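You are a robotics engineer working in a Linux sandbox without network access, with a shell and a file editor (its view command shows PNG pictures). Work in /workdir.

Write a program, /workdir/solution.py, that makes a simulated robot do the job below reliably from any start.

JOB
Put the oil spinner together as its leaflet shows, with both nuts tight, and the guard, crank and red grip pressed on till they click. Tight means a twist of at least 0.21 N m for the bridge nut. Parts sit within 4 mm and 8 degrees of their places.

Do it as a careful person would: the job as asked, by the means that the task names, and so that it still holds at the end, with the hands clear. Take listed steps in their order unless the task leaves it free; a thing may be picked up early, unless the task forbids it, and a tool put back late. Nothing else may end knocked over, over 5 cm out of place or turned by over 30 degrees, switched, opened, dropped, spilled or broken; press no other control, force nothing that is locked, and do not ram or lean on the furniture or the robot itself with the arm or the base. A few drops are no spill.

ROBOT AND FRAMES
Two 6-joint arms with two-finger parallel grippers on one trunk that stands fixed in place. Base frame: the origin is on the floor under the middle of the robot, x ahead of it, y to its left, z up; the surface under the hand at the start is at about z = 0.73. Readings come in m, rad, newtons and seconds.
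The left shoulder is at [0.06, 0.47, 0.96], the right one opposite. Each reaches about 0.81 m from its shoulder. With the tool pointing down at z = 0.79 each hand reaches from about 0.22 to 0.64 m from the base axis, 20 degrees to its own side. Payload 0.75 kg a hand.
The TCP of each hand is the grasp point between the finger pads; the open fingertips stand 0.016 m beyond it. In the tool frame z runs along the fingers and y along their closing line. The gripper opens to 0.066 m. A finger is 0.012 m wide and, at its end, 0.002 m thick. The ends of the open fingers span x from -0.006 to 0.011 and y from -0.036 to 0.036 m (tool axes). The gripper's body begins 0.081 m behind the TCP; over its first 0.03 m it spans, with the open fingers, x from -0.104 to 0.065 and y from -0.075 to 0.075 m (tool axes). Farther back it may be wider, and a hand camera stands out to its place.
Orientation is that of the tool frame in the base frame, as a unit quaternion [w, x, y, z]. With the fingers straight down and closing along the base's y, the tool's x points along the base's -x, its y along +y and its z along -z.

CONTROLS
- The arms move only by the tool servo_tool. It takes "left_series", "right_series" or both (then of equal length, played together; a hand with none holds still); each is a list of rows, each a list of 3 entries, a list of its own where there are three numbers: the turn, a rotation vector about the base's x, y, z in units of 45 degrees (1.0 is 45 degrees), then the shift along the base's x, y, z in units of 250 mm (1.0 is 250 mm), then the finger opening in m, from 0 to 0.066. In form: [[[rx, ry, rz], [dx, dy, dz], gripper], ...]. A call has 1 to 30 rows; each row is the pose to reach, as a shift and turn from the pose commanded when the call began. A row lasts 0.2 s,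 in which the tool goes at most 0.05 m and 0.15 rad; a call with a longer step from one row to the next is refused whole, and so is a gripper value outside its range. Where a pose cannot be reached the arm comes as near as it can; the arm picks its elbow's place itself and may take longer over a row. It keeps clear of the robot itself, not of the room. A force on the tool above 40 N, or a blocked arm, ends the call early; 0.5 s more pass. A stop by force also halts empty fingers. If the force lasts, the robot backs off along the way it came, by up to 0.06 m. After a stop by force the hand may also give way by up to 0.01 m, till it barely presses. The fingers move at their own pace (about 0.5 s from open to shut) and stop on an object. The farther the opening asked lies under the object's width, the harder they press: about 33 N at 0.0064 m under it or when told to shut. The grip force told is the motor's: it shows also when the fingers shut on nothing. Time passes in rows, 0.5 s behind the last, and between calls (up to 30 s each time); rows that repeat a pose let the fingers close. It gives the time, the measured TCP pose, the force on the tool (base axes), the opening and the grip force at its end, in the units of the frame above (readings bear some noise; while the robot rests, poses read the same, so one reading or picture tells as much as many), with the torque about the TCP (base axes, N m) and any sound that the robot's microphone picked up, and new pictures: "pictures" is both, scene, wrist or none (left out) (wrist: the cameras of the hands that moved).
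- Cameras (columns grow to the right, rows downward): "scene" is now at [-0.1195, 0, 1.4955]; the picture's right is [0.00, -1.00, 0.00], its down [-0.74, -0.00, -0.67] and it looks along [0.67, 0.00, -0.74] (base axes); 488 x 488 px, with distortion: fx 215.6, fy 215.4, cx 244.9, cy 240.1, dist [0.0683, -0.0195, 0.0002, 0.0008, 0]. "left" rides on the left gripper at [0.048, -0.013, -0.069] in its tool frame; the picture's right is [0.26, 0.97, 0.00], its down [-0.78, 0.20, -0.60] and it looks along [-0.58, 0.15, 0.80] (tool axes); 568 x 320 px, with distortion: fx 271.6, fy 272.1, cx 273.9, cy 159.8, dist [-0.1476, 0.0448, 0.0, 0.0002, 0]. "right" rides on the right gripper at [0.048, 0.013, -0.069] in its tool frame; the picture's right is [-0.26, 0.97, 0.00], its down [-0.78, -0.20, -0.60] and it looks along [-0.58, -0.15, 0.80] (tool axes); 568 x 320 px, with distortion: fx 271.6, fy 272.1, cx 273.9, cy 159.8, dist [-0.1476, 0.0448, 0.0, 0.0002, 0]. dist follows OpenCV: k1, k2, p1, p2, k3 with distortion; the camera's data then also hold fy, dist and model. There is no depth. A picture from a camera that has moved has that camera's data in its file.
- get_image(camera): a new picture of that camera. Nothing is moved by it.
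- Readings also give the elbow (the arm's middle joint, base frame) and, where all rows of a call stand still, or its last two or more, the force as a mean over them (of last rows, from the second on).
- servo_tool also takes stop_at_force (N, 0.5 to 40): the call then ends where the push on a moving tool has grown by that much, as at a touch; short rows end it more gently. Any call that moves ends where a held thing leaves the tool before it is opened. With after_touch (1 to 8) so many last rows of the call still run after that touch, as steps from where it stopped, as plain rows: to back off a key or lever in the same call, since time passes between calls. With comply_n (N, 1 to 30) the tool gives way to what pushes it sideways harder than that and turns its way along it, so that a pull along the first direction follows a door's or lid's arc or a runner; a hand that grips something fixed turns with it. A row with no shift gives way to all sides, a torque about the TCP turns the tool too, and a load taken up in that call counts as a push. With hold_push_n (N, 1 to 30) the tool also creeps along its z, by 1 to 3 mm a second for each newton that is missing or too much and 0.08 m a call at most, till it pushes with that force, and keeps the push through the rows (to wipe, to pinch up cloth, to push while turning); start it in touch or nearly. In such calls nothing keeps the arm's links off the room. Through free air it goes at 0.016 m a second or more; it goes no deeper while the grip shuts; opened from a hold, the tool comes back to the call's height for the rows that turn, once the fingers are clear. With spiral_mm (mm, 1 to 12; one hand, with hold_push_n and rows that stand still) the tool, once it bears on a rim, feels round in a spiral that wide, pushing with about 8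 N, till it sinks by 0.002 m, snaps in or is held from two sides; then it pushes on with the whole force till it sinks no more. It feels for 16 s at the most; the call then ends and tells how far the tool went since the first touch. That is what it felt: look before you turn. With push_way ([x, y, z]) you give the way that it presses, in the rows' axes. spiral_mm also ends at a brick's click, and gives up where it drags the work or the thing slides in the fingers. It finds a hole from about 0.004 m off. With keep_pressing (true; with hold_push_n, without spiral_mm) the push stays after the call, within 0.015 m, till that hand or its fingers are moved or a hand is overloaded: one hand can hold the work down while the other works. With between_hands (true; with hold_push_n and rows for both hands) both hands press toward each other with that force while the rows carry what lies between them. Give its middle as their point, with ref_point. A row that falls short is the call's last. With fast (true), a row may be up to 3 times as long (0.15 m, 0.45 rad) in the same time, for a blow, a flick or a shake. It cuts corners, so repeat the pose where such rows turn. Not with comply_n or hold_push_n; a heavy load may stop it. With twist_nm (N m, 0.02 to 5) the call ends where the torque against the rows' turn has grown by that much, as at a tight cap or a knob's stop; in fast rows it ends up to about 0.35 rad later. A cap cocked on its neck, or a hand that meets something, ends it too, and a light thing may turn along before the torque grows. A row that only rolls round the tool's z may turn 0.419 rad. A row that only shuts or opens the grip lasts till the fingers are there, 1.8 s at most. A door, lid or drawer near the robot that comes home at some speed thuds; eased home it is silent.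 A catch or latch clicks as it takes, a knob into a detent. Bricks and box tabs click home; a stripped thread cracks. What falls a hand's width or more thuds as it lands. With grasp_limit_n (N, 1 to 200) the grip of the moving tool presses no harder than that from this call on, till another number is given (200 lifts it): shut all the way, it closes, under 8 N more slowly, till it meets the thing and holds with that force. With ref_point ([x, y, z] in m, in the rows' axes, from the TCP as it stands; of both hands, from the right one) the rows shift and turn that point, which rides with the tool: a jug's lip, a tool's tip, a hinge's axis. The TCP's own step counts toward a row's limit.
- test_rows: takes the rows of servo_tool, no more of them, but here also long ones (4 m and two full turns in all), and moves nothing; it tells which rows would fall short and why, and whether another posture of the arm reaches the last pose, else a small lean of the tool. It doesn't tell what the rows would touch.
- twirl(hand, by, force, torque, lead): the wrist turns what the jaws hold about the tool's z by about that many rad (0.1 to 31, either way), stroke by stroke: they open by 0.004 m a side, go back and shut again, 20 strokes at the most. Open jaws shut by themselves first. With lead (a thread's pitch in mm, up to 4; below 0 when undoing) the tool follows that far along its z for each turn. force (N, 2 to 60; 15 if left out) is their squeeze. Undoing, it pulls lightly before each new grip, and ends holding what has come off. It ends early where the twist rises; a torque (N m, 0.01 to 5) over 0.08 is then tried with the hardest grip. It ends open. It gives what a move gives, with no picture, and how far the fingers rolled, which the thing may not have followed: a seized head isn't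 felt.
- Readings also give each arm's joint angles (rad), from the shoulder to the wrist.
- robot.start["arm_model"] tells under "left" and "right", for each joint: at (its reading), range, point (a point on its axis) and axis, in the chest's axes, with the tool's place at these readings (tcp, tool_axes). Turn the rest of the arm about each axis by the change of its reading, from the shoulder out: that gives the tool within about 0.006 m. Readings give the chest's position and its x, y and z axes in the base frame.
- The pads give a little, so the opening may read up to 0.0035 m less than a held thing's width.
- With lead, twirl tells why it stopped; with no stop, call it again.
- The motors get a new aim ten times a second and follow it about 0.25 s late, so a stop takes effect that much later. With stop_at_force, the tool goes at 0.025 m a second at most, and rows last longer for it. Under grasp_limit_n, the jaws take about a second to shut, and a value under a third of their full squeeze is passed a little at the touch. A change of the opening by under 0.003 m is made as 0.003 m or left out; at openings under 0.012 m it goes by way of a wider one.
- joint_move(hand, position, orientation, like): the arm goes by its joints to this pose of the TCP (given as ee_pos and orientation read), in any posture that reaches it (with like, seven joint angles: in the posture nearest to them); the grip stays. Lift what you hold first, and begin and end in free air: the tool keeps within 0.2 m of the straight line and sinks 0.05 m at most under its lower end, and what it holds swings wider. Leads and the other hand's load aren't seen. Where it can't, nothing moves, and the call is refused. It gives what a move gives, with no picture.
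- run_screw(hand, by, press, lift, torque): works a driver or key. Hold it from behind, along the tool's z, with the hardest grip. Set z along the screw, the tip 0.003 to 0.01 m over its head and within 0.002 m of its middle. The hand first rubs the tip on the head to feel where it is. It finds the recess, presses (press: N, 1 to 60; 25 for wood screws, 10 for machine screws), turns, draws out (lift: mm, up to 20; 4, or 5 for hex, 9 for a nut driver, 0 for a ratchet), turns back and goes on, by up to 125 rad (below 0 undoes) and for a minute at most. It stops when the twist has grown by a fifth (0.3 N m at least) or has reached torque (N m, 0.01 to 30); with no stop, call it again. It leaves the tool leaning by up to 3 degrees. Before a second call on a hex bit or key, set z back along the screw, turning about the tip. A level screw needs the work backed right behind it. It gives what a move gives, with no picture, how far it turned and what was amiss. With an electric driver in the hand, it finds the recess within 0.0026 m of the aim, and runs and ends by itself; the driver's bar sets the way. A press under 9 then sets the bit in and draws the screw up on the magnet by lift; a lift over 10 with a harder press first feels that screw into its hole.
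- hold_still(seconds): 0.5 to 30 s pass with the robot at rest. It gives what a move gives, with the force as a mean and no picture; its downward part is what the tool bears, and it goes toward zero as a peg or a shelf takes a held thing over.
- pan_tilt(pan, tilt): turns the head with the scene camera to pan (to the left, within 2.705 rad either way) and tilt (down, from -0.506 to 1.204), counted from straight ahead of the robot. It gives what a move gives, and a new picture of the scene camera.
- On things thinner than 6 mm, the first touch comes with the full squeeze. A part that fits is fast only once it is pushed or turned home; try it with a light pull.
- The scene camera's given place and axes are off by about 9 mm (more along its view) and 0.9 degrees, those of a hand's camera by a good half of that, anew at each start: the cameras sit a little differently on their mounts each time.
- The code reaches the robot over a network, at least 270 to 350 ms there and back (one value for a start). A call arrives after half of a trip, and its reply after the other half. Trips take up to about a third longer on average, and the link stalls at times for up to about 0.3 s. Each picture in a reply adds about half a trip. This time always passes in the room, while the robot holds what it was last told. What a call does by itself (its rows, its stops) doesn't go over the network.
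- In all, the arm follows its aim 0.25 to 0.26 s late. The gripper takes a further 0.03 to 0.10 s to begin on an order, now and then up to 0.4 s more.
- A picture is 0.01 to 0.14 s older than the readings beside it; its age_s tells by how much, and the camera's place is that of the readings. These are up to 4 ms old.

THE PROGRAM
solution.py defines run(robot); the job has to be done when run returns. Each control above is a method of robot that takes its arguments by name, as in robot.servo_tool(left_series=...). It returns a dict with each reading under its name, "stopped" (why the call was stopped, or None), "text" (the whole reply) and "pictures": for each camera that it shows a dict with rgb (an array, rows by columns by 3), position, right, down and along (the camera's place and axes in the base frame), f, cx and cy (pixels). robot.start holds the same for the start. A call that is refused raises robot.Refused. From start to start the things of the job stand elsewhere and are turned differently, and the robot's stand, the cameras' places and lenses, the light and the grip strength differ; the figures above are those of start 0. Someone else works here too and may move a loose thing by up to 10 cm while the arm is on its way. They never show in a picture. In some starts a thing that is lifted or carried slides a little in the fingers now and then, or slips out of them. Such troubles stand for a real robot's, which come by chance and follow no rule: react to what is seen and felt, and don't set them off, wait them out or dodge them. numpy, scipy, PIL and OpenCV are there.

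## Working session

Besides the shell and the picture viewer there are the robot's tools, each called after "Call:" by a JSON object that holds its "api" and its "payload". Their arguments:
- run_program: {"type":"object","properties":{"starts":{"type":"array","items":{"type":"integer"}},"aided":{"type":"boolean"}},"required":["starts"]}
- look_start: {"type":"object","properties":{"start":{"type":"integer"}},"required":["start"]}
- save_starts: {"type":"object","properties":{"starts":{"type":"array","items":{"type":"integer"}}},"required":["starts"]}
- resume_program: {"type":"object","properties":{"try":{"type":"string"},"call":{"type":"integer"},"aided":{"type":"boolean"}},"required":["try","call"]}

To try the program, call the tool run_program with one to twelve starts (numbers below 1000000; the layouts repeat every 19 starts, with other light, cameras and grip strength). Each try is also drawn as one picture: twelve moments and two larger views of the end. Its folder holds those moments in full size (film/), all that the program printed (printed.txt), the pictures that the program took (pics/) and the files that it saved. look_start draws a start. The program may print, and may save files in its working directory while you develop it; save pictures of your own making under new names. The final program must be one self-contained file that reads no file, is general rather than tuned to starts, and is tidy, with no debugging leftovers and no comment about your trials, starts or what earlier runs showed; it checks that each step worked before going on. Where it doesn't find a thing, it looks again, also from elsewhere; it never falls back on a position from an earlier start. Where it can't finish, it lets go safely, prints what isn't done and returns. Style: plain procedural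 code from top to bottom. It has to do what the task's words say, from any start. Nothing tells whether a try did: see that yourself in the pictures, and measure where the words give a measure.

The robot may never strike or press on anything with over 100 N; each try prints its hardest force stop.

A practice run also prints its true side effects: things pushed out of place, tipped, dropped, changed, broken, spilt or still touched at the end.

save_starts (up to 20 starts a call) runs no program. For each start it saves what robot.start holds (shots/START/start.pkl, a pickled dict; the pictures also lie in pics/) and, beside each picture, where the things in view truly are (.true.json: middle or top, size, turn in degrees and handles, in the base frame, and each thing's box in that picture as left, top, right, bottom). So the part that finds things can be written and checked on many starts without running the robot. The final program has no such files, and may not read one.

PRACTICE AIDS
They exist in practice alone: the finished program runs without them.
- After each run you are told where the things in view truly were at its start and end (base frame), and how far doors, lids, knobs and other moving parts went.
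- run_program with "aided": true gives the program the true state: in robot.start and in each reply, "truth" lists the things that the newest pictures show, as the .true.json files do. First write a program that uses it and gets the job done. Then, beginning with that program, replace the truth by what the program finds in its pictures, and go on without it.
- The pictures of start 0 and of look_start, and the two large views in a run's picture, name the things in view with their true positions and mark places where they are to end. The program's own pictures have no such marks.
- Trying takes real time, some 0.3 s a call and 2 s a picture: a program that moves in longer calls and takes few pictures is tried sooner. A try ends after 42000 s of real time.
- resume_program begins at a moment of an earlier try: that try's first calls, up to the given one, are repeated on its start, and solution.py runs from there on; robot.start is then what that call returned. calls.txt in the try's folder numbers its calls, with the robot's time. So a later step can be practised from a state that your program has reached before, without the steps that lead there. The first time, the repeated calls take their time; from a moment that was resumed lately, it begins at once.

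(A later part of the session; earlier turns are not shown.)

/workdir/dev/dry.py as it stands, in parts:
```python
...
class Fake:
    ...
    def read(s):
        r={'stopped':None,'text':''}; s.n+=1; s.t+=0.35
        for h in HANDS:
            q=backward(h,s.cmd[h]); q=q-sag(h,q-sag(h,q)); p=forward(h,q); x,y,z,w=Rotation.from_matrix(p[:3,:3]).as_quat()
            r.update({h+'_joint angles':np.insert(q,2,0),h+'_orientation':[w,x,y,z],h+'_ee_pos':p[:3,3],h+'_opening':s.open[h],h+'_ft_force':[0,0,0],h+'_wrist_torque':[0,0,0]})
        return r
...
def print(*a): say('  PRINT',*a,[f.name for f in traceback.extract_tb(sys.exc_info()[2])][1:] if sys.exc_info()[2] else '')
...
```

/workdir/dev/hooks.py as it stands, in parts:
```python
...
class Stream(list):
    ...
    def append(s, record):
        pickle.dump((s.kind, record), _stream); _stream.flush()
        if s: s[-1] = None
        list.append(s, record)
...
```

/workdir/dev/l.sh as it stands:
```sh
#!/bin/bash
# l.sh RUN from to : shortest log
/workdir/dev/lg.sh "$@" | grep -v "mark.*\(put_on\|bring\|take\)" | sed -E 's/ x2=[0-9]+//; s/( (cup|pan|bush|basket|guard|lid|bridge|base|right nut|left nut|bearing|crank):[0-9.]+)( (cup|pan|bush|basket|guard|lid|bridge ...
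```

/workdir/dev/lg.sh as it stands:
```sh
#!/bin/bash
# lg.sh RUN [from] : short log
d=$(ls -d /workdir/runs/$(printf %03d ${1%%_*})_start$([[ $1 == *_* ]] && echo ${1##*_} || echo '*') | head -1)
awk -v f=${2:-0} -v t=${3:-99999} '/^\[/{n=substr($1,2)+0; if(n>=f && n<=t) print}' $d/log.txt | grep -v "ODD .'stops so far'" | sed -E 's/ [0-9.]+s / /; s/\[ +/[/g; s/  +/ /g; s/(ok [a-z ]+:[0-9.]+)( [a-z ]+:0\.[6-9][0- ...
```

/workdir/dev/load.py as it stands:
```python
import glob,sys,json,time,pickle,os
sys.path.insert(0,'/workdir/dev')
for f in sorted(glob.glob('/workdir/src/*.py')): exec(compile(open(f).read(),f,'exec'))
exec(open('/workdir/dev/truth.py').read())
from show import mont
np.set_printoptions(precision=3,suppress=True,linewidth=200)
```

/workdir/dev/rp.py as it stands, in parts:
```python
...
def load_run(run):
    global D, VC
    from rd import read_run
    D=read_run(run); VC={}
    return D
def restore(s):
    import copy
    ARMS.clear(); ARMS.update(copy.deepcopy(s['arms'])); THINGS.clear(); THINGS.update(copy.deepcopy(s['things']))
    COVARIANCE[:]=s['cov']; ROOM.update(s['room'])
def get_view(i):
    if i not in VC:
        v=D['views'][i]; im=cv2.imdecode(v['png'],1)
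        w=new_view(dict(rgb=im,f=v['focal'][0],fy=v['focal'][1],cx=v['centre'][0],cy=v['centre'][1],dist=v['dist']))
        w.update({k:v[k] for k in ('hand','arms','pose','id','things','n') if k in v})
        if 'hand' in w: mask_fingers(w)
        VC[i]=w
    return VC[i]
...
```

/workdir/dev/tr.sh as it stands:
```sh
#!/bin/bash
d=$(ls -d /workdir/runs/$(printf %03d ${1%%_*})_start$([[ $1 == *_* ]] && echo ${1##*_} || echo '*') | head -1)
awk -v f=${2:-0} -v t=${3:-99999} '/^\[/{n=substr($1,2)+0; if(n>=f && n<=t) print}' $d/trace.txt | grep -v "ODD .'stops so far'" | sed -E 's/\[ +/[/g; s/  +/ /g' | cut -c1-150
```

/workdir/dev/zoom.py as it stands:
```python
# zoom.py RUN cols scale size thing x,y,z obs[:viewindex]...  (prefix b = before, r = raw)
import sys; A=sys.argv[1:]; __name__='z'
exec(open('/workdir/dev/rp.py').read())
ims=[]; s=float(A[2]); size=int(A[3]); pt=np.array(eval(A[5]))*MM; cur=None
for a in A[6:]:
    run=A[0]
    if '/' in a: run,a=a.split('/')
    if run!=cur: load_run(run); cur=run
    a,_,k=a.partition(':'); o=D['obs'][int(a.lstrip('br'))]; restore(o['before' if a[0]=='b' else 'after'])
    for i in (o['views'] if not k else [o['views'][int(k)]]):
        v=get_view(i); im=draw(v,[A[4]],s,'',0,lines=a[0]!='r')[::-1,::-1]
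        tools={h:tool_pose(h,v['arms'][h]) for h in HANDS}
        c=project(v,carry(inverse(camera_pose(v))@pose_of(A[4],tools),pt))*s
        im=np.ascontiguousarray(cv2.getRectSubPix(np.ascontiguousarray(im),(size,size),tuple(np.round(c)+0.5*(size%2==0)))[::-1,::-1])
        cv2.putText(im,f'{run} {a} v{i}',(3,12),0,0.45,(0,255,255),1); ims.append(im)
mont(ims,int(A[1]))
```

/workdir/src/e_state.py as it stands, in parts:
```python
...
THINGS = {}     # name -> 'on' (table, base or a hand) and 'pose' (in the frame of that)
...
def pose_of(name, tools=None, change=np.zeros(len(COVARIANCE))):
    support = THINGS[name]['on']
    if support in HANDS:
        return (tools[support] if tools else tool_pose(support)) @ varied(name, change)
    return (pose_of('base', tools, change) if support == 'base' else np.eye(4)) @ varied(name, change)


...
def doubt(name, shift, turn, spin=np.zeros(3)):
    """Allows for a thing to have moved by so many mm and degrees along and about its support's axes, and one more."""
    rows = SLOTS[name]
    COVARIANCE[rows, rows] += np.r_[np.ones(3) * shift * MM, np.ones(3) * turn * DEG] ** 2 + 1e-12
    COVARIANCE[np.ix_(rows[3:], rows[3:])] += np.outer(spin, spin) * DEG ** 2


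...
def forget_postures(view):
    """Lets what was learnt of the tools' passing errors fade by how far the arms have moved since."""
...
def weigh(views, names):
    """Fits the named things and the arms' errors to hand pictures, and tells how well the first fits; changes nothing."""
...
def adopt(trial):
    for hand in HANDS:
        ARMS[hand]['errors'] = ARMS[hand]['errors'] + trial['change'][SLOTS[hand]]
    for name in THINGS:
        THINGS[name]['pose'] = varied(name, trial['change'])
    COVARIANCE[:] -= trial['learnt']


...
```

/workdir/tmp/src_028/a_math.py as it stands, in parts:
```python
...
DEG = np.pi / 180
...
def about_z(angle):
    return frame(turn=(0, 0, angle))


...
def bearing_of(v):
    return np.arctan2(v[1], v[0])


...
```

```bash
cd /workdir && n=$(grep "install crank" runs/029_start40/log.txt | head -1 | sed -E 's/^\[([0-9]+).*/\1/'); dev/l.sh 29_40 $n $((n+90)); dev/tr.sh 29_40 $((n+30)) $((n+60)) | grep -v settle; for s in 43 38 42 45; do echo == $s; grep -E "ODD|PRINT" runs/029_start$s/log.txt | head -5 | cut -c1-150; done
```

```text
[597] obs137 lr ok base:0.80 base@table [555.8 21.6 828.8] tilt 0.1 yaw 0.3 | err [-2.2 0.6 1.8] T0 Y0
[597] obs138 lr ok bearing:0.84 bearing@base [581. 22. 901.9] tilt 1.5 | err [-1. 1. -0.1] T3 Y-163
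[597] RELEASED bearing[582, 21, 902]T3 basket[582, 21, 869]T0 153.57664815424508
[597] mark43 >> install crank
[597] PLAN crank right spot | s 0.1 az -39 slant 0 at [533.6 -373.8 738.1] | s 0.1 az 100 slant 0 at [408.6 -140.3 738.0] 0.9s
[601] obs139 r ok crank:0.86 crank@table [511.7 -366. 752.1] tilt 0.1 yaw 161.0 | err [-1.3 0. 0.1] T0 Y161
[603] obs140 r ok crank:0.84 crank@table [511.9 -366.1 752.1] tilt 0.2 yaw 160.9 | err [-1.1 -0.1 0.1] T0 Y161
[607] obs141 r ok crank:0.83 crank@table [512. -366.1 752.1] tilt 0.2 yaw 160.8 | err [-1. -0.1 0.1] T0 Y161
[613] obs142 r ok crank:0.86 crank@right [508.9 -367. 777.9] tilt 1.3 yaw 161.1 | err [-1.1 0. -1.1] T1 Y161
[613] mark45 >> put_down crank
[616] obs143 r ok crank:0.83 crank@right [421.5 -159.3 776.5] tilt 1.6 yaw -60.2 | err [-1.5 0.7 -0.5] T1 Y-61
[620] mark46 >> let_go crank
[625] obs144 r ok crank:0.85 crank@table [420.3 -162.4 752. ] tilt 0.0 yaw -60.7 | err [-1.7 0.6 0. ] T0 Y-60
[625] PLAN crank right seat | s 0.5 az -31 slant 50 at [409.1 -142.5 738.0] | s 0.3 az 30 slant 50 at [581.1 22.1 912.2] 0.0s
[627] obs145 r ok crank:0.81 crank@table [420.1 -162.4 752. ] tilt 0.0 yaw -60.4 | err [-1.9 0.6 0. ] T0 Y-60
[629] obs146 r ok crank:0.81 crank@table [420.1 -162.2 751.9] tilt 0.1 yaw -60.4 | err [-1.9 0.8 -0.1] T0 Y-60
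[633] obs147 r ok crank:0.81 crank@table [420. -162.2 752. ] tilt 0.1 yaw -60.5 | err [-2. 0.8 -0. ] T0 Y-60
[635] MOVED crank [0.422, -0.163, 0.752] [0.426, -0.162, 0.753] tilt 2
[638] obs148 r ok crank:0.85 crank@right [420.6 -163.4 781.4] tilt 1.6 yaw -62.8 | err [-6.4 -0.4 0.4] T2 Y-54
[643] obs149 lr ok crank:0.65 crank@right [604.6 24. 954.7] tilt 1.9 yaw 0.1 | err [-2.4 -4. 0.7] T2 Y12
[644] mark50 >> slide_on crank
[648] obs150 lr ok crank:0.62 crank@right [602.8 21.6 944.6] tilt 0.1 yaw 0.1 | err [-2.2 -4.4 0.6] T0 Y13
[662] obs151 lr ok crank:0.61 crank@right [602. 20.8 931.5] tilt 1.3 yaw 0.1 | err [-2. -4.2 0.5] T1 Y13
[666] mark51 >> press_home ['right']
[669] ODD {'heard': 'snap'}
[669] mark52 >> let_go crank
[675] obs152 lr ok crank:0.86 JUMP crank@base [602.8 26.7 930. ] tilt 0.8 yaw 12.9 | err [-2.2 0.7 0. ] T0 Y13
[675] PLAN crank left seat | s 0.1 az -17 slant 45 at [580.7 21.5 916.0] | s 0.0 az -30 slant 45 at [580.7 21.9 912.2] 0.1s
[680] obs153 l ok crank:0.81 crank@base [602.6 27.3 930. ] tilt 0.8 yaw 13.0 | err [-2.4 1.3 -0. ] T0 Y13
[682] obs154 l ok crank:0.78 crank@base [602.7 27.2 930. ] tilt 0.6 yaw 13.1 | err [-2.3 1.2 -0. ] T0 Y13
[686] obs155 l ok crank:0.80 crank@base [602.9 27.1 929.9] tilt 0.4 yaw 13.2 | err [-2.1 1.1 -0.1] T0 Y13
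[630] r glide want [4.8 -2.7 -11.3] miss [-1.6 -0.5 1.1] 0.4d z=40.6 F [-3.5 -6.3 3.6] 
[631] r glide want [6.4 -2.3 -12.4] miss [-0.0 0.6 -0.1] 0.4d z=28.1 F [-3.6 -6.6 4.0] 
[632] r glide want [4.8 -3.3 -11.2] miss [0.1 -2.0 0.7] 0.4d z=17.6 F [-3.0 -6.3 2.4] 
[635] r SET_GRIP moved [0.1 -0.1 -0.3] open 27.1 F [-3.9 -6.9 4.5] T [10. 19. 4.] lag [3 14 -7 -3 0 4]
[636] r glide want [0.0 0.0 15.0] miss [0.3 0.7 -1.6] 0.3d z=13.1 F [3.5 5.6 -6.4] 
[637] r glide want [-0.3 -0.7 16.6] miss [0.6 -0.6 -1.3] 0.4d z=28.3 F [4.4 6.9 -5.4] 
[638] >> put_on crank
[638] >> bring_over crank
[644] r glide want [-0.7 -1.7 -7.1] miss [-1.5 0.1 -5.8] 0.7d z=190.4 F [12.1 13.3 -1.3] 
[644] >> slide_on crank
[656] r feed want [0.6 -0.1 -3.0] miss [0.1 0.4 2.0] 0.2d z=191.5 F [-4.6 -4.6 -0.6] 
[657] r feed want [0.1 -0.2 -2.0] miss [-1.1 -0.6 -1.1] 0.4d z=188.4 F [3.8 6.2 0.7] push 3 crank[605, 26, 940]T1
== 43
[133] PRINT pan: the pan is not where it was; looking again
[526] ODD {'heard': 'snap'}
[620] PRINT crank: the crank sticks; looking again
[627] ODD {'stopped': 'stopped in row 17 (right hand): the held thing left the tool; the commanded pose is now the measured one', 'stopped in row 17 (
[627] PRINT crank: the right arm stopped short: stopped in row 17 (right hand): the held thing left the tool; the commanded pose is now the measured o
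== 38
[597] ODD {'stopped': 'stopped in row 2 (left hand): the force on the tool passed its limit at 41 N (the readings are from after the stop); the comman
[597] PRINT crank: the left arm stopped short: stopped in row 2 (left hand): the force on the tool passed its limit at 41 N (the readings are from aft
[655] ODD {'heard': 'snap'}
[790] ODD {'stopped': 'stopped in row 2 (left hand): the force on the tool passed its limit at 40 N (the readings are from after the stop); the comman
[790] PRINT crank: the left arm stopped short: stopped in row 2 (left hand): the force on the tool passed its limit at 40 N (the readings are from aft
== 42
[99] PRINT grip: the grip is not where it was; looking again
[600] ODD {'heard': 'snap'}
[624] PRINT crank: the crank sticks; looking again
[637] ODD {'stopped': 'stopped in row 23 (right hand): the held thing left the tool; the commanded pose is now the measured one', 'stopped in row 23 (
[637] PRINT crank: the right arm stopped short: stopped in row 23 (right hand): the held thing left the tool; the commanded pose is now the measured o
== 45
[166] ODD {'stopped': 'stopped in row 9 (left hand): the held thing left the tool; the commanded pose is now the measured one', 'heard': 'thud', 'stop
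[166] PRINT pan: the left arm stopped short: stopped in row 9 (left hand): the held thing left the tool; the commanded pose is now the measured one; l
[649] ODD {'heard': 'snap'}
[795] ODD {'stopped': 'stopped in row 2 (left hand): the force on the tool passed its limit at 40 N (the readings are from after the stop); the comman
[795] PRINT crank: the left arm stopped short: stopped in row 2 (left hand): the force on the tool passed its limit at 40 N (the readings are from aft
```

```bash
cd /workdir && t(){ dev/tr.sh $1 $2 $3 | grep -v "settle" | sed -E 's/ want \[[^]]*\]//; s/crank\[/[/' ; }; t 29_40 657 670; echo; t 29_43 514 528; echo; t 29_38 578 598;  t 29_38 645 656; echo; t 29_42 588 601; echo; t 29_45 636 650
```

```text
[657] r feed miss [-1.1 -0.6 -1.1] 0.4d z=188.4 F [3.8 6.2 0.7] push 3 [605, 26, 940]T1
[658] r feed miss [0.1 0.6 1.4] 0.4d z=186.8 F [-3.4 -3.0 2.4] 
[659] r feed miss [0.6 0.5 2.3] 0.3d z=187.3 F [4.0 4.2 -1.0] 
[660] r feed miss [-2.0 -1.7 -5.5] 0.8d z=179.7 F [7.2 8.5 3.2] push 3 [604, 25, 931]T1
[663] r feed miss [0.2 -0.7 2.8] 0.1d z=179.7 F [10.0 12.4 0.4] 
[664] r feed miss [-0.6 -0.4 1.8] 0.2d z=179.5 F [-6.4 -6.1 5.6] push 3 [605, 25, 931]T0
[665] r feed miss [0.8 0.2 1.5] 0.3d z=179.0 F [-3.2 -3.7 8.8] push 6 [605, 25, 931]T0
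[666] r feed miss [-0.2 0.1 1.8] 0.3d z=178.8 F [0.7 1.3 14.0] push 9 [605, 26, 931]T0
[666] >> press_home ['right']
[667] r press_home miss [0.0 -0.1 1.3] 0.2d z=178.9 F [3.8 5.2 9.9] push 6.0 [605, 26, 931]T0
[668] r press_home miss [0.2 0.1 1.1] 0.3d z=178.7 F [3.1 4.5 13.1] push 10.0 [605, 26, 931]T0
[669] ODD {'heard': 'snap'}
[669] r press_home miss [-0.7 0.4 0.6] 0.3d z=178.2 F [-5.9 -7.3 17.1] push 14.0 [605, 26, 930]T0
[669] >> let_go crank
[670] r EASE moved [0.7 0.8 0.1] open 26.9 F [0.5 1.1 -0.4] T [-2. 14. -8.] lag [0 -7 16 -12 -13 16]

[515] r feed miss [0.2 -1.2 -1.6] 0.3d z=188.3 F [4.1 5.6 1.4] 
[516] r feed miss [-0.2 0.1 -0.7] 0.3d z=183.6 F [3.2 4.2 1.9] 
[519] r feed miss [0.4 0.3 -1.0] 0.4d z=179.6 F [-0.7 0.8 3.3] 
[520] r feed miss [0.8 0.6 4.1] 0.6d z=179.7 F [-3.6 -5.6 1.3] 
[521] r feed miss [0.4 0.4 1.7] 0.4d z=179.5 F [-4.7 -5.0 5.0] push 3 [457, -29, 932]T1
[522] r feed miss [0.5 0.4 1.8] 0.2d z=179.2 F [-1.5 -1.7 8.8] push 6 [457, -29, 931]T1
[523] r feed miss [0.5 0.4 1.7] 0.3d z=178.9 F [-2.0 -1.7 13.4] push 9 [457, -29, 931]T1
[523] >> press_home ['right']
[524] r press_home miss [-0.1 0.1 1.2] 0.0d z=179.0 F [-1.5 -1.4 11.3] push 6.0 [457, -29, 931]T1
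[525] r press_home miss [-0.1 0.1 1.1] 0.3d z=178.9 F [-0.7 0.8 14.0] push 10.0 [457, -29, 931]T2
[526] ODD {'heard': 'snap'}
[526] r press_home miss [-0.1 -0.2 0.4] 0.3d z=178.1 F [-4.4 -7.4 17.1] push 14.0 [457, -29, 930]T1
[526] >> let_go crank
[527] r EASE moved [-0.5 0.5 0.3] open 26.5 F [2.7 4.8 2.9] T [-14. 21. -7.] lag [-2 0 1 -2 -3 0]
[528] r SET_GRIP moved [0.1 0.3 0.3] open 37.5 F [2.6 4.5 1.3] T [-13. 14. -8.] lag [-2 0 1 -2 0 0]

[578] l glide miss [-0.4 -0.9 2.8] 0.3d z=210.3 F [0.1 -1.5 2.5] 
[579] l glide miss [-1.0 1.0 0.3] 0.2d z=197.2 F [-4.1 4.9 1.2] 
[590] l SET_GRIP moved [1.3 1.2 1.0] open 27.8 F [-0.5 1.6 11.6] T [2. -11. 2.] lag [3 16 9 5 2 -3]
[590] >> press_home ['left']
[591] l press_home miss [-0.1 0.2 1.2] 0.2d z=196.8 F [4.1 -6.0 16.5] push 6.0 guard[438, 265, 771]T0
[592] l press_home miss [0.2 0.0 1.1] 0.1d z=196.7 F [-5.9 7.4 18.1] push 10.0 guard[438, 265, 771]T0
[593] l press_home miss [0.2 0.0 1.2] 0.2d z=196.7 F [-4.5 8.4 23.2] push 14.0 guard[438, 265, 771]T0
[594] l press_home miss [0.0 0.7 1.1] 0.1d z=196.6 F [-2.0 3.5 23.8] push 18.0 guard[438, 265, 771]T0
[595] l press_home miss [-0.1 1.2 1.1] 0.4d z=196.4 F [-1.5 3.2 31.3] push 22.0 guard[438, 265, 771]T0
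[596] l press_home miss [0.1 1.0 1.0] 0.2d z=196.2 F [4.7 -5.6 36.8] push 26.0 guard[438, 265, 771]T0
[597] ODD {'stopped': 'stopped in row 2 (left hand): the force on the tool passed its limit at 41 N (the readi
[597] >> recover crank
[598] l EASE moved [-0.0 -0.1 0.1] open 27.8 F [-1.6 1.8 2.3] T [-12. -8. 1.] lag [0 0 2 0 0 0]
[650] l SET_GRIP moved [0.1 0.1 0.2] open 27.0 F [-2.5 3.3 -0.4] T [12. 14. 1.] lag [1 13 -11 -1 5 -5]
[650] >> press_home ['left']
[651] l press_home miss [-0.1 0.3 0.2] 0.0d z=190.4 F [4.2 -5.6 7.3] push 6.0 guard[438, 265, 771]T0
[652] l press_home miss [0.1 0.5 0.8] 0.4d z=190.0 F [1.6 -2.3 11.8] push 10.0 guard[438, 265, 771]T0
[653] l press_home miss [0.2 0.6 1.0] 0.2d z=189.8 F [1.6 -1.8 16.9] push 14.0 guard[438, 265, 771]T0
[654] l press_home miss [-0.7 0.7 1.0] 0.3d z=189.7 F [-0.7 0.0 18.3] push 18.0 guard[438, 265, 771]T0
[655] ODD {'heard': 'snap'}
[655] l press_home miss [-0.1 0.6 -0.0] 0.2d z=188.4 F [-2.4 4.7 21.6] push 22.0 guard[438, 265, 771]T0
[655] >> let_go crank
[656] l EASE moved [-0.3 -0.1 0.0] open 27.0 F [-1.8 2.1 0.5] T [-15. -11. 1.] lag [0 2 0 0 0 0]

[588] r feed miss [-0.3 0.2 1.7] 0.3d z=186.1 F [3.7 4.6 -0.1] 
[589] r feed miss [-0.8 -1.5 -2.8] 0.5d z=181.6 F [4.5 3.9 0.3] push 3 [505, -31, 934]T0
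[592] r feed miss [0.6 -0.0 0.6] 0.2d z=179.3 F [8.9 11.6 0.9] 
[593] r feed miss [0.8 1.3 3.7] 0.6d z=179.0 F [-1.7 -1.8 8.2] 
[594] r feed miss [-0.1 0.0 2.1] 0.3d z=179.1 F [-6.2 -8.5 4.6] push 3 [506, -29, 931]T1
[595] r feed miss [0.2 0.0 1.9] 0.1d z=179.0 F [-3.4 -5.0 7.9] push 6 [506, -29, 931]T1
[596] r feed miss [0.2 0.5 1.8] 0.3d z=178.8 F [3.3 4.7 16.4] push 9 [506, -29, 931]T1
[596] >> press_home ['right']
[597] r press_home miss [0.0 -0.1 1.3] 0.2d z=178.9 F [3.0 4.3 12.4] push 6.0 [506, -29, 931]T1
[598] r press_home miss [-0.3 -0.7 1.2] 0.3d z=178.8 F [6.5 6.7 14.5] push 10.0 [506, -30, 931]T1
[599] r press_home miss [-0.5 -0.6 1.0] 0.2d z=178.6 F [-3.6 -4.4 15.9] push 14.0 [506, -30, 931]T1
[600] ODD {'heard': 'snap'}
[600] r press_home miss [-0.8 -1.4 0.3] 0.4d z=177.8 F [-4.2 -5.6 18.8] push 18.0 [506, -30, 930]T0
[600] >> let_go crank
[601] r EASE moved [0.1 0.3 0.3] open 26.7 F [1.1 1.5 0.6] T [-17. 7. -3.] lag [0 -4 7 -1 -7 4]

[636] l feed miss [-0.9 -0.2 -2.8] 0.2d z=186.1 F [4.5 -3.6 1.7] 
[637] l feed miss [-0.4 0.3 1.5] 0.2d z=186.1 F [4.1 -2.0 -0.2] 
[638] l feed miss [-0.4 0.5 -2.0] 0.2d z=182.7 F [3.8 -2.9 3.0] push 3 [605, 120, 935]T1
[641] l feed miss [0.1 -0.3 2.4] 0.2d z=181.9 F [3.0 -1.3 2.9] 
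[642] l feed miss [-0.4 0.1 -1.1] 0.2d z=178.8 F [-6.4 5.0 2.6] push 3 [605, 120, 931]T1
[643] l feed miss [0.2 -0.3 3.1] 0.2d z=178.9 F [1.2 -0.9 4.0] 
[644] l feed miss [0.4 0.3 1.8] 0.3d z=178.7 F [-3.7 2.7 5.0] push 3 [606, 120, 931]T1
[645] l feed miss [0.2 -0.3 1.8] 0.2d z=178.5 F [-7.0 5.3 5.9] push 6 [606, 120, 931]T1
[646] l feed miss [0.6 -0.6 2.0] 0.3d z=178.5 F [3.2 -2.5 14.9] push 9 [607, 119, 931]T1
[646] >> press_home ['left']
[647] l press_home miss [0.2 0.1 1.3] 0.1d z=178.6 F [4.6 -4.1 11.9] push 6.0 [607, 119, 931]T1
[648] l press_home miss [0.1 0.2 1.1] 0.2d z=178.5 F [-3.1 1.9 11.3] push 10.0 [607, 120, 931]T1
[649] ODD {'heard': 'snap'}
[649] l press_home miss [0.3 0.3 -0.1] 0.3d z=177.2 F [-0.1 -0.6 18.3] push 14.0 [607, 119, 930]T0
[649] >> let_go crank
[650] l EASE moved [-0.5 -0.3 2.6] open 26.7 F [-1.4 1.1 -1.6] T [13. 27. 0.] lag [2 0 7 -2 -8 2]
```

```bash
cd /workdir && dev/l.sh 29_43 124 142 | cut -c1-140; echo; dev/l.sh 29_42 88 110| cut -c1-140; echo; n=$(grep "slide_on pan" runs/029_start40/log.txt | head -1 | sed -E 's/^\[([0-9]+).*/\1/'); dev/l.sh 29_40 $((n-22)) $((n+190))| cut -c1-140 | head -42
```

```text
[126] obs67 l ok pan:0.69 pan@table [270.5 198.9 752. ] tilt 0.1 yaw -91.2 | err [-2.5 0.9 0. ] T0 Y-90
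[128] obs68 l ok pan:0.81 pan@table [271. 198.9 752. ] tilt 0.1 yaw -91.1 | err [-2. 0.9 -0. ] T0 Y-90
[129] MOVED pan [0.273, 0.198, 0.752] [0.273, 0.18, 0.752] tilt 0
[130] MOVED pan [0.273, 0.18, 0.752] [0.273, 0.167, 0.752] tilt 0
[133] obs69 l FAIL pan:0.18 pan@table [271. 198.9 752. ] tilt 0.1 yaw -91.1 | err [-2. 31.9 -0. ] T0 Y-90
[133] PRINT pan: the pan is not where it was; looking again
[133] mark6 >> recover pan
[142] obs70 spot pan 0.54[256. 158.] 0.34[396. 202.] 0.33[280. 150.] 0.33[360. 242.]

[89] obs54 recognise 0.86 right nut@table [311.1 -325.3 745.5] tilt 0.0 | err [-2.9 0.7 0.5] T0 Y129
[89] obs55 r ok right nut:0.82 right nut@table [311.1 -325.3 745.5] tilt 0.0 | err [-2.9 0.7 0.5] T0 Y129
[89] obs56 r ok right nut:0.85 right nut@table [311.1 -325.2 745.5] tilt 0.1 | err [-2.9 0.8 0.5] T0 Y129
[89] obs57 spot left nut 0.68[592. 450.] 0.58[284. -466.] 0.55[176. -562.] 0.53[696. 266.]
[93] obs58 recognise 0.27 left nut@table [592.1 451.4 733.3] tilt 66.3 | err [278.1 777.4 -11.7] T0 Y129
[97] obs59 recognise 0.82 left nut@table [282.5 -466.6 742.3] tilt 37.5 | err [-2.5 0.4 0.3] T38 Y132
[97] obs60 r ok left nut:0.82 left nut@table [282.4 -466.7 742.2] tilt 37.7 | err [-2.6 0.3 0.2] T38 Y132
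[97] obs61 r ok left nut:0.80 left nut@table [282.5 -466.6 742.1] tilt 37.7 | err [-2.5 0.4 0.1] T38 Y132
[97] mark0 >> install grip
[97] PLAN grip right spot | s 0.6 az 161 slant 33 at [512.1 -509.0 739.7] | s 0.1 az -60 slant 30 at [418.2 -194.2 748.0] 4.3s
[99] obs62 r FAIL grip:0.50 grip@table [525.1 -518.9 742. ] tilt 81.9 | err [-2.9 1.1 1. ] T85 Y147
[99] PRINT grip: the grip is not where it was; looking again
[99] mark2 >> recover grip
[103] obs63 spot grip 0.65[520. -514.] 0.16[540. -530.]
[107] obs64 recognise 0.83 grip@table [525.4 -519. 742.4] tilt 82.4 | err [-2.6 1. 1.4] T85 Y147
[107] obs65 r ok grip:0.83 grip@table [525.5 -519. 742.3] tilt 82.8 | err [-2.5 1. 1.3] T85 Y147
[107] obs66 r ok grip:0.77 grip@table [525.6 -519.3 741.8] tilt 83.2 | err [-2.4 0.7 0.8] T85 Y147
[107] PLAN grip right spot | s 0.8 az -38 slant 42 at [512.6 -509.4 739.8] | s 0.5 az -60 slant 40 at [401.8 -165.8 748.0] 4.4s
[109] obs67 r ok grip:0.79 grip@table [525.5 -519.1 741.9] tilt 82.8 | err [-2.5 0.9 0.9] T85 Y147

[146] obs72 l ok grip:0.75 grip@table [511.3 302.9 754.5] tilt 0.0 | err [-2.7 0.9 0.5] T0 Y133
[146] mark7 >> install pan
[146] PLAN pan left seat | s 0.5 az -100 slant 40 at [420.5 236.2 738.1] | s 1.2 az -10 slant 40 at [581.7 21.0 782.0] 0.2s
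[149] obs73 l ok pan:0.71 pan@table [420.4 249.2 752.1] tilt 0.1 yaw -89.9 | err [-2.6 1.2 0.1] T0 Y-90
[151] obs74 l ok pan:0.61 pan@table [420.5 249.4 752. ] tilt 0.0 yaw -89.8 | err [-2.5 1.4 0. ] T0 Y-90
[155] obs75 l ok pan:0.66 pan@table [420.7 249.3 752. ] tilt 0.1 yaw -89.8 | err [-2.3 1.3 0. ] T0 Y-90
[161] obs76 l ok pan:0.67 pan@left [419.6 249.5 780.3] tilt 0.5 yaw -90.2 | err [-2.4 1.5 0.3] T0 Y-90
[166] obs77 lr ok pan:0.73 pan@left [568.2 19.8 873. ] tilt 0.7 yaw -0.2 | err [-1.8 0.8 0. ] T1 Y0
[167] mark11 >> slide_on pan
[169] obs78 lr ok pan:0.70 pan@left [568.3 19.4 872.1] tilt 0.1 yaw 0.1 | err [-2.7 0.4 0.1] T0 Y0
[180] obs79 lr ok pan:0.76 JUMP pan@left [566.6 21. 858.4] tilt 7.4 yaw 0.6 | err [-2.4 1. -0.6] T8 Y4
[192] obs80 lr ok pan:0.76 pan@left [567.5 20.9 868.2] tilt 0.2 yaw 0.2 | err [-2.5 0.9 0.2] T0 Y3
[206] obs81 lr ok pan:0.76 pan@left [567.1 20.6 854.6] tilt 0.2 yaw 0.1 | err [-1.9 1.6 -0.4] T0 Y3
[218] obs82 lr ok pan:0.72 pan@left [567.4 21.2 817.3] tilt 0.3 yaw -0.0 | err [-2.6 1.2 0.3] T0 Y3
[224] obs83 lr ok pan:0.73 JUMP pan@left [568.2 20.9 807.1] tilt 4.9 yaw 0.4 | err [-2.8 1.9 0.1] T5 Y4
[233] obs84 lr ok pan:0.69 pan@left [567.9 20.7 816.2] tilt 0.2 yaw 0.8 | err [-2.1 1.7 -0.8] T0 Y4
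[248] obs85 lr ok pan:0.71 JUMP pan@left [568.3 20.7 807.6] tilt 4.2 yaw -0.1 | err [-2.7 1.7 -0.4] T4 Y4
[253] PRINT pan: the pan does not go on; looking again
[253] mark12 >> recover pan
[261] MOVED pan [0.571, 0.019, 0.812] [0.571, 0.019, 0.806] tilt 6
[263] mark13 >> inspect pan
[267] obs86 lr ok base:0.80 base@table [556.9 20.9 828.8] tilt 0.0 yaw 0.0 | err [-1.1 0.9 1.8] T0 Y0
[267] obs87 lr ok pan:0.81 pan@base [569.2 20.1 804.9] tilt 5.7 yaw 3.4 | err [-1.8 1.1 -1.1] T6 Y4
[267] PLAN pan left seat | s 0.6 az -17 slant 39 at [580.7 20.9 789.7] | s 0.5 az -20 slant 45 at [581.2 20.9 782.0] 0.5s
[271] obs88 l ok pan:0.75 pan@base [570.1 19.6 804.8] tilt 5.8 yaw 3.8 | err [-0.9 0.6 -1.2] T6 Y4
[273] obs89 l ok pan:0.73 pan@base [569. 19.9 804.8] tilt 6.0 yaw 3.9 | err [-2. 0.9 -1.2] T6 Y4
[277] obs90 l ok pan:0.58 pan@base [568.9 19.9 804.9] tilt 6.0 yaw 3.9 | err [-2.1 0.9 -1.1] T6 Y4
[282] PRINT pan: the pan sticks; looking again
[282] mark15 >> recover pan
[287] MOVED pan [0.57, 0.02, 0.806] [0.569, 0.021, 0.796] tilt 0
[289] mark16 >> inspect pan
[293] obs91 lr ok base:0.79 base@table [556.3 21.3 828.8] tilt 0.0 yaw 0.1 | err [-1.7 0.3 1.8] T0 Y0
[293] obs92 lr ok pan:0.80 pan@base [567.6 21.1 794.9] tilt 0.6 yaw -1.1 | err [-1.4 0.1 -1.1] T0 Y-1
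[293] mark17 >> install bush
[293] PLAN bush left seat | s 0.5 az 110 slant 40 at [643.5 370.2 738.0] | s 1.0 az 170 slant 40 at [580.7 21.3 796.3] 0.3s
[297] obs93 l ok bush:0.82 bush@table [644.1 370. 745. ] tilt 0.0 | err [-1.9 1. 0. ] T0 Y75
[300] obs94 l ok bush:0.82 bush@table [643.7 370. 745. ] tilt 0.0 | err [-2.3 1. -0. ] T0 Y75
[304] obs95 l ok bush:0.86 bush@table [643.7 369.8 744.9] tilt 0.1 | err [-2.3 0.8 -0.1] T0 Y75
[310] obs96 l ok bush:0.80 bush@left [641.9 370. 772.1] tilt 1.4 | err [-2.1 1. -0.9] T1 Y75
[316] obs97 lr ok bush:0.72 bush@left [579.9 21.3 876.1] tilt 0.3 | err [-2.1 1.3 -0.9] T1 Y132
[317] mark21 >> slide_on bush
[320] obs98 lr ok bush:0.76 bush@left [580.8 21.4 865.8] tilt 0.5 | err [-2.2 1.4 -0.2] T1 Y132
```

```bash
cd /workdir && grep "PLAN pan" runs/029_start43/log.txt; dev/tr.sh 29_43 127 133; OMP_NUM_THREADS=1 python dev/rp.py 29_40 2 1.4 0 82 84; sed -n 1,60p dev/rp.py
```

```text
[120] PLAN pan left seat  | strain 0.4 az -150 slant 20 at [270.7 186.0 738.1] | strain 0.0 az -60 slant 20 at [430.5 -30.6 782.0] 0.1s
[146] PLAN pan left seat  | strain 0.4 az -151 slant 20 at [270.5 155.3 738.0] | strain 0.0 az -60 slant 20 at [430.3 -30.5 782.0] 0.1s
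[129] l settle want [2.8 1.1 -0.1] miss [0.3 -0.7 -0.4] 0.2d z=54.3 F [-4.4 3.6 1.4] 
[130] l glide want [-2.3 -1.0 -12.1] miss [-0.4 -1.3 -0.5] 0.1d z=41.7 F [0.2 -0.4 2.2] 
[131] l glide want [-1.8 0.4 -11.6] miss [-0.0 -0.0 0.1] 0.1d z=30.2 F [0.6 -0.5 3.3] 
[132] l glide want [-2.2 -0.9 -12.3] miss [0.8 0.4 1.0] 0.1d z=19.0 F [-1.2 3.5 7.8] 
[133] >> recover pan
# replay helpers for dev.pkl
exec(open('/workdir/dev/load.py').read())
np.set_printoptions(precision=1,suppress=True,linewidth=200)
def load_run(run):
    global D, VC
    from rd import read_run
    D=read_run(run); VC={}
    return D
def restore(s):
    import copy
    ARMS.clear(); ARMS.update(copy.deepcopy(s['arms'])); THINGS.clear(); THINGS.update(copy.deepcopy(s['things']))
    COVARIANCE[:]=s['cov']; ROOM.update(s['room'])
def get_view(i):
    if i not in VC:
        v=D['views'][i]; im=cv2.imdecode(v['png'],1)
        w=new_view(dict(rgb=im,f=v['focal'][0],fy=v['focal'][1],cx=v['centre'][0],cy=v['centre'][1],dist=v['dist']))
        w.update({k:v[k] for k in ('hand','arms','pose','id','things','n') if k in v})
        if 'hand' in w: mask_fingers(w)
        VC[i]=w
    return VC[i]
def draw(view,names=None,s=1.5,label='',crop=None,gam=0.75,lines=True):
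    im=(255*(view['image'][...,::-1]/255.)**gam).astype(np.uint8)
    im=cv2.resize(im,None,fx=s,fy=s,interpolation=cv2.INTER_CUBIC if s>=1 else cv2.INTER_AREA)
    eye=inverse(camera_pose(view))
    tools={h:tool_pose(h,view['arms'][h]) for h in HANDS} if 'arms' in view else None
    ns=list(THINGS); items=[(view,KIT[n]['model'],1) for n in ns]; poses=[eye@pose_of(n,tools) for n in ns]
    if tools:
        o=OTHER[view['hand']]; ns.append(o); items.append((view,fingers(view['arms'][o]['opening'])+HAND_BODY,1)); poses.append(eye@tools[o])
    if lines:
      for n,e in zip(ns,visible_edges(items,poses,3)):
        for p in e['pixel']:
            u,v=np.round((p+0.5)*s-0.5).astype(int); k=1 if s<2.5 else 2
            im[v:v+k,u:u+k]=(255,0,255) if names and n in names else (255,255,0)
    if crop:
        c=project(view,carry(eye@pose_of(names[0],tools),MIDDLES[names[0]]))*s
        im=cv2.getRectSubPix(im,(crop,crop),tuple(np.round(c)+0.5*(crop%2==0)))
    if 'hand' in view: im=np.ascontiguousarray(im[::-1,::-1])
    cv2.putText(im,label,(3,12),0,0.45,(0,255,255),1)
    return im
if __name__=='__main__':
    # rp.py RUN cols scale crop obs...   (obs: N after, bN before, rN raw, vN view id with the last state)
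    load_run(sys.argv[1]); cols=int(sys.argv[2]); s=float(sys.argv[3]); crop=int(sys.argv[4]); ims=[]
    for a in sys.argv[5:]:
        if a[0]=='v':
            i=int(a[1:]); os_=[o for o in D['obs'] if max(o['views'])>=i] or D['obs'][-1:]
            restore(os_[0]['after']); ims.append(draw(get_view(i),os_[0]['names'],s,a,0,lines=False)); continue
        o=D['obs'][int(a.lstrip('br'))]; restore(o['before' if a[0]=='b' else 'after'])
        for i in o['views']: ims.append(draw(get_view(i),o['names'],s,f"{a} v{i} {o['names'][0]}",crop,lines=a[0]!='r'))
    mont(ims,cols)
```

View /workdir/tmp/v.png

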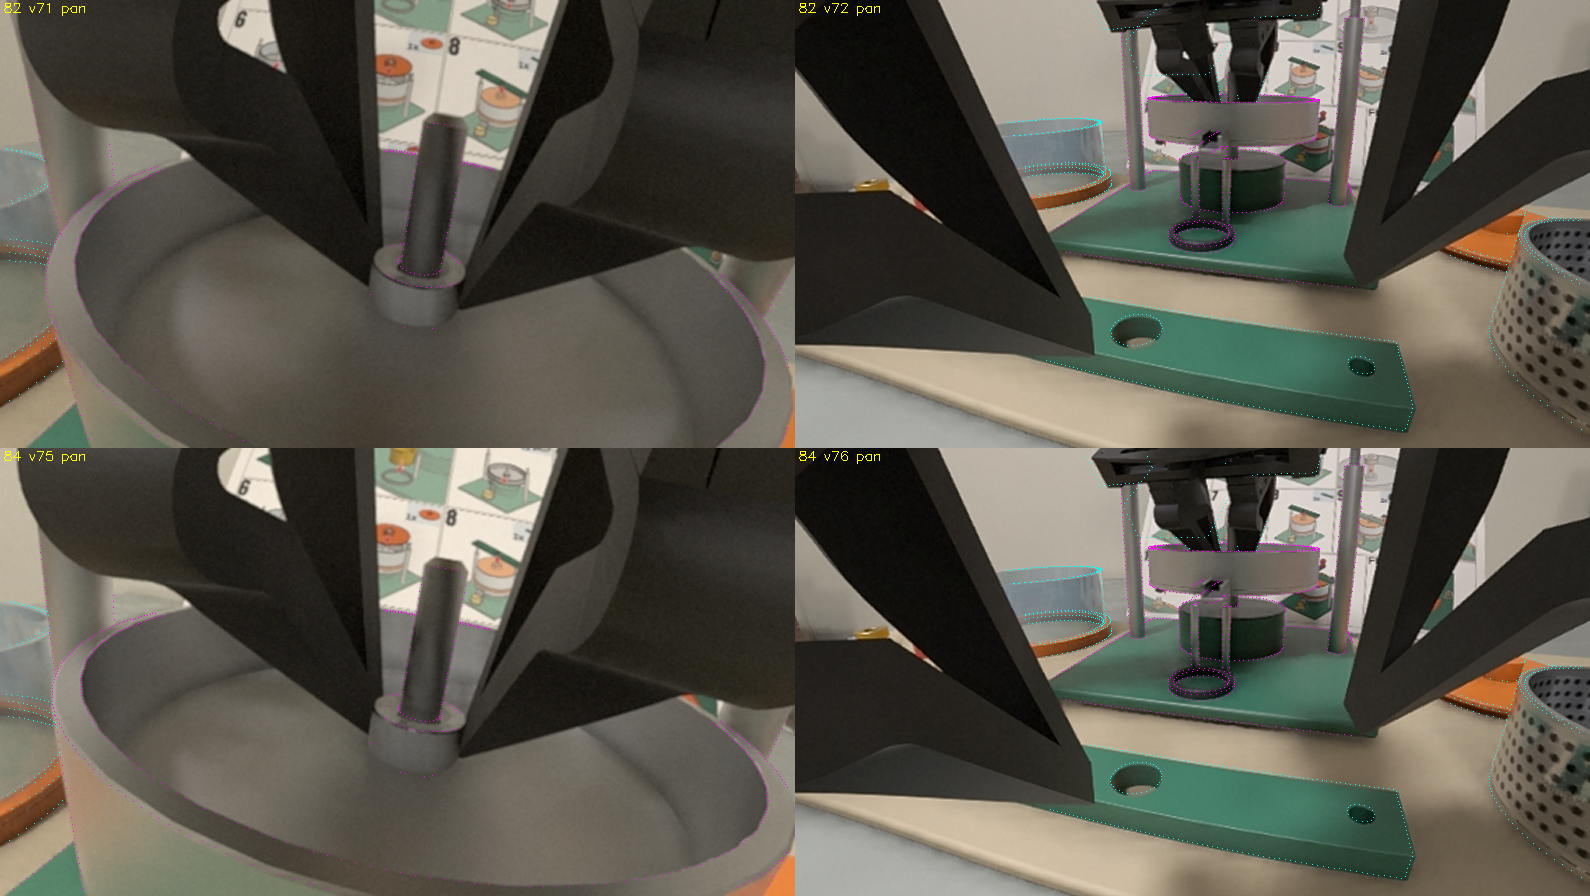

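```bash
cd /workdir && cat src/d_vision.py | sed -n 95,189p; cat > tmp/yaw.py <<'E'
import sys; sys.path.insert(0,'/workdir/dev')
exec(open('/workdir/dev/rp.py').read().split("if __name__")[0])
load_run(sys.argv[1])
for k in sys.argv[2:]:
    o=D['obs'][int(k)]; name=o['names'][0]; out=[]
    for a in (-9,-6,-3,0,3,6,9,13):
        restore(o['before']); views=[get_view(i) for i in o['views']]
        THINGS[name]['pose']=THINGS[name]['pose']@about_z(a*DEG); doubt(name,0,0,THINGS[name]['pose'][:3,2]*2)
        forget_postures(views[-1]); t=weigh(views,o['names']); adopt(t)
        out.append(f"{a}:{bearing_of(pose_of(name)[:3,0])/DEG:.1f}({t['edges']:.3f},{t['surprise']:.0f})")
    print(k,*out)
E
OMP_NUM_THREADS=1 python tmp/yaw.py 29_40 79 80 81 82 83 84 148 149 150;  OMP_NUM_THREADS=1 python dev/zoom.py 29_40 4 6 400 pan -85,0,0 r82:1 82:1 r80:1 80:1
```

```text
                      'slope': (project(view, points + np.array(moves) * 1e-5) - pixel).transpose(1, 2, 0) / 1e-5})
    return found


def suitability(view, edges, moves, spread):
    """How well an outline suits the picture's edges and colours after each of some small moves (6 x n)."""
    maps = search_maps(view, spread)
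    height, width = maps.shape[1:]
    u, v = [edges['pixel'][:, k, None].astype(np.float32) + 0.5
            + edges['slope'][:, k].astype(np.float32) @ moves.astype(np.float32) for k in (0, 1)]
    direction = np.round(np.arctan2(*edges['normal'].T[::-1]) / (np.pi / 8)).astype(int) % 8
    total = 0
    for layer, side, gain in ((direction, 0, 1.0), (8 + edges['colour'], -1, 0.5), (8 + edges['colour'], 1, -0.3)):
        step = (edges['normal'] * side * (1.5 + 0.5 * spread)).astype(np.float32)
        index = (np.clip(u + step[:, :1], 0, width - 1).astype(np.int32)
                 + width * (np.clip(v + step[:, 1:], 0, height - 1).astype(np.int32) + height * layer[:, None]))
        total = total + gain * edges['weight'].astype(np.float32) @ maps.take(index).astype(np.float32)
    return total / 100


def coarse_fit(items, poses_of, twists, spreads):
    """Random search, ever narrower, for the x at which edges and colours suit the pictures best."""
    random = np.random.default_rng(0)
    x = np.zeros(twists.shape[2])
    scatter = np.eye(len(x)) * 1.2
    for spread in spreads:
        found, origin = visible_edges(items, poses_of(x), 6), x
        amount = sum(edges['weight'].sum() for edges in found) + 1e-9
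        for _ in range(2):
            tries = x + random.standard_normal((700, len(x))) @ scatter.T
            tries[0] = x
            score = sum(suitability(item[0], edges, twist @ (tries - origin).T, spread) / amount
                        for item, edges, twist in zip(items, found, twists) if len(edges['pixel']))
            best = tries[np.argsort(0.002 * (tries ** 2).sum(1) - score)[:30]]
            x = best[:6].mean(0)
            scatter = np.linalg.cholesky(0.8 * (best - x).T @ (best - x) / 30 + 0.2 * scatter @ scatter.T)
    return x


def nearest_edges(view, edges, reach):
    """Along each edge point's normal: the offset to the likeliest edge in the picture, and its clearness."""
    half = int(2.5 * reach) + 3
    steps = np.arange(-half, half + 0.1, 0.5)
    line = edges['pixel'][:, None] + edges['normal'][:, None] * steps[:, None]
    tangent, image = (edges['normal'][:, ::-1] * (1, -1))[:, None], np.float32(view['image'])
    strip = sum(cv2.remap(image, (line + tangent * k).astype(np.float32), None, cv2.INTER_CUBIC,
                          borderMode=cv2.BORDER_REPLICATE) for k in (-1.2, 0, 1.2)) / 3
    change = strip[:, 3:] - strip[:, :-3]
    slope = np.sqrt((change ** 2).sum(2) + 3 * ((change - change.mean(2, keepdims=True)) ** 2).sum(2))
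    left, mid, right = slope[:, :-2], slope[:, 1:-1], slope[:, 2:]
    offset = steps[2:-3] + 0.25 + np.clip(0.25 * (right - left) / np.maximum(2 * mid - left - right, 1e-6), -0.3, 0.3)
    floor = 5 + 0.08 * strip[:, 2:-3].mean(2)
    clear = mid ** 2 / (mid ** 2 + floor ** 2) * ((mid >= left) & (mid > right))
    pick = np.argmax(clear * mid ** 0.5 * np.exp(-0.5 * (offset / reach) ** 2), 1)[:, None]
    return np.take_along_axis(offset, pick, 1)[:, 0], np.take_along_axis(clear, pick, 1)[:, 0]


def fit(items, poses_of, size):
    """Finds the x (in units of its expected scatter) for which the items' outlines lie on the pictures' edges.

    poses_of(x) gives each item's pose in its camera's frame. Returns x, its covariance and, for each item,
    how much outline is in view, how much of that lies on an edge and how much has its colour.
    """
    before = np.array(poses_of(np.zeros(size)))
    change = (np.array([poses_of(step) for step in np.eye(size) * 1e-3]) - before) / 1e-3
    spin = change[..., :3, :3] @ before[:, :3, :3].transpose(0, 2, 1)
    twists = np.concatenate([change[..., :3, 3], spin[..., [2, 0, 1], [1, 2, 0]]], 2).transpose(1, 2, 0)
    fitted = [item[2] > 0 for item in items]
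    effects = twists[fitted] * [[1], [1], [1], [0.05], [0.05], [0.05]]
    strengths, ways = np.linalg.svd(np.concatenate(effects), full_matrices=False)[1:]
    ways = ways[:max(1, np.sum(strengths > 1 * MM))].T
    widest = np.max(np.linalg.norm(effects, 2, (1, 2)) / np.linalg.norm(before[fitted, :3, 3], axis=1))
    spreads = (16, 10, 6, 3, 1.5)[int(widest < 3.5 * DEG) + int(widest < 0.8 * DEG):]
    x = ways @ coarse_fit(items, lambda few: poses_of(ways @ few), twists @ ways, spreads)
    for reach in (2.5, 2.0, 1.5, 1.2, 1.2, 1.2):
        normal_matrix, pull, marks = np.eye(size), -x, np.zeros((len(items), 3))
        for (view, _, _), edges, twist, mark in zip(items, visible_edges(items, poses_of(x), 3), twists, marks):
            if len(edges['pixel']) < 2:
                continue
            offset, clear = nearest_edges(view, edges, reach)
            weight = edges['weight'] * clear / (1 + (offset / (0.7 * reach)) ** 2) ** 2
            rows = np.c_[np.einsum('ij,ijk->ik', edges['normal'], edges['slope']), offset,
                         edges['normal'], np.ones(len(offset))]
            for solid in np.unique(edges['solid']):
                # Each solid may look a little shifted or swollen; the last three columns take that up.
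                sums = rows.T @ (rows * (weight * (edges['solid'] == solid))[:, None])
                sums /= 1 + sums[9, 9] / 80
                sums = sums[:7, :7] - sums[:7, 7:] @ np.linalg.solve(sums[7:, 7:] + np.diag([16, 16, 4]), sums[7:, :7])
                normal_matrix = normal_matrix + twist.T @ sums[:6, :6] @ twist
                pull = pull + twist.T @ sums[:6, 6]
            u, v = np.round(edges['pixel'] - 2 * edges['normal']).astype(int).T
            mark[:] = edges['weight'] @ np.c_[rows[:, 9], clear * np.exp(-0.3 * offset ** 2),
                                              view['colours'][edges['colour'], v, u] / 100]
        x = x + np.linalg.solve(normal_matrix, pull)
    return x, np.linalg.inv(normal_matrix), marks
79 -9:-5.8(0.758,27) -6:-5.0(0.757,25) -3:-0.6(0.757,26) 0:2.1(0.765,25) 3:4.3(0.770,25) 6:4.9(0.739,24) 9:7.3(0.737,25) 13:10.9(0.724,25)
80 -9:-7.0(0.754,2) -6:-5.1(0.759,1) -3:-1.4(0.763,1) 0:1.0(0.765,1) 3:2.9(0.766,1) 6:3.5(0.758,2) 9:6.6(0.754,2) 13:9.6(0.742,3)
81 -9:-7.4(0.724,2) -6:-4.7(0.748,2) -3:-2.3(0.747,1) 0:2.7(0.768,3) 3:3.5(0.767,1) 6:4.4(0.765,1) 9:4.8(0.765,4) 13:10.8(0.731,2)
82 -9:-9.9(0.704,1) -6:-4.9(0.724,1) -3:-3.9(0.722,1) 0:-0.0(0.721,1) 3:3.2(0.746,1) 6:4.3(0.742,2) 9:7.4(0.730,2) 13:10.4(0.721,2)
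83 -9:-8.8(0.588,11) -6:-4.8(0.604,11) -3:-3.1(0.613,11) 0:0.4(0.593,11) 3:4.0(0.606,11) 6:5.4(0.608,11) 9:10.9(0.604,11) 13:12.6(0.592,11)
84 -9:-7.8(0.676,2) -6:-3.6(0.685,2) -3:-2.8(0.685,2) 0:0.8(0.693,2) 3:3.5(0.694,2) 6:4.7(0.701,2) 9:9.3(0.690,2) 13:13.3(0.683,2)
148 -9:-69.1(0.832,2) -6:-68.1(0.819,3) -3:-63.1(0.864,2) 0:-53.9(0.843,9) 3:-53.9(0.843,4) 6:-53.8(0.843,2) 9:-53.8(0.843,3) 13:-53.7(0.840,9)
149 -9:-9.7(0.713,4) -6:-6.4(0.686,4) -3:-1.3(0.643,5) 0:3.1(0.733,6) 3:3.2(0.738,4) 6:7.5(0.682,4) 9:12.4(0.888,7) 13:12.5(0.890,5)
150 -9:-9.3(0.675,2) -6:-5.5(0.661,2) -3:-4.1(0.649,2) 0:3.2(0.670,4) 3:3.4(0.675,2) 6:6.7(0.639,2) 9:12.5(0.869,5) 13:12.6(0.863,3)
```

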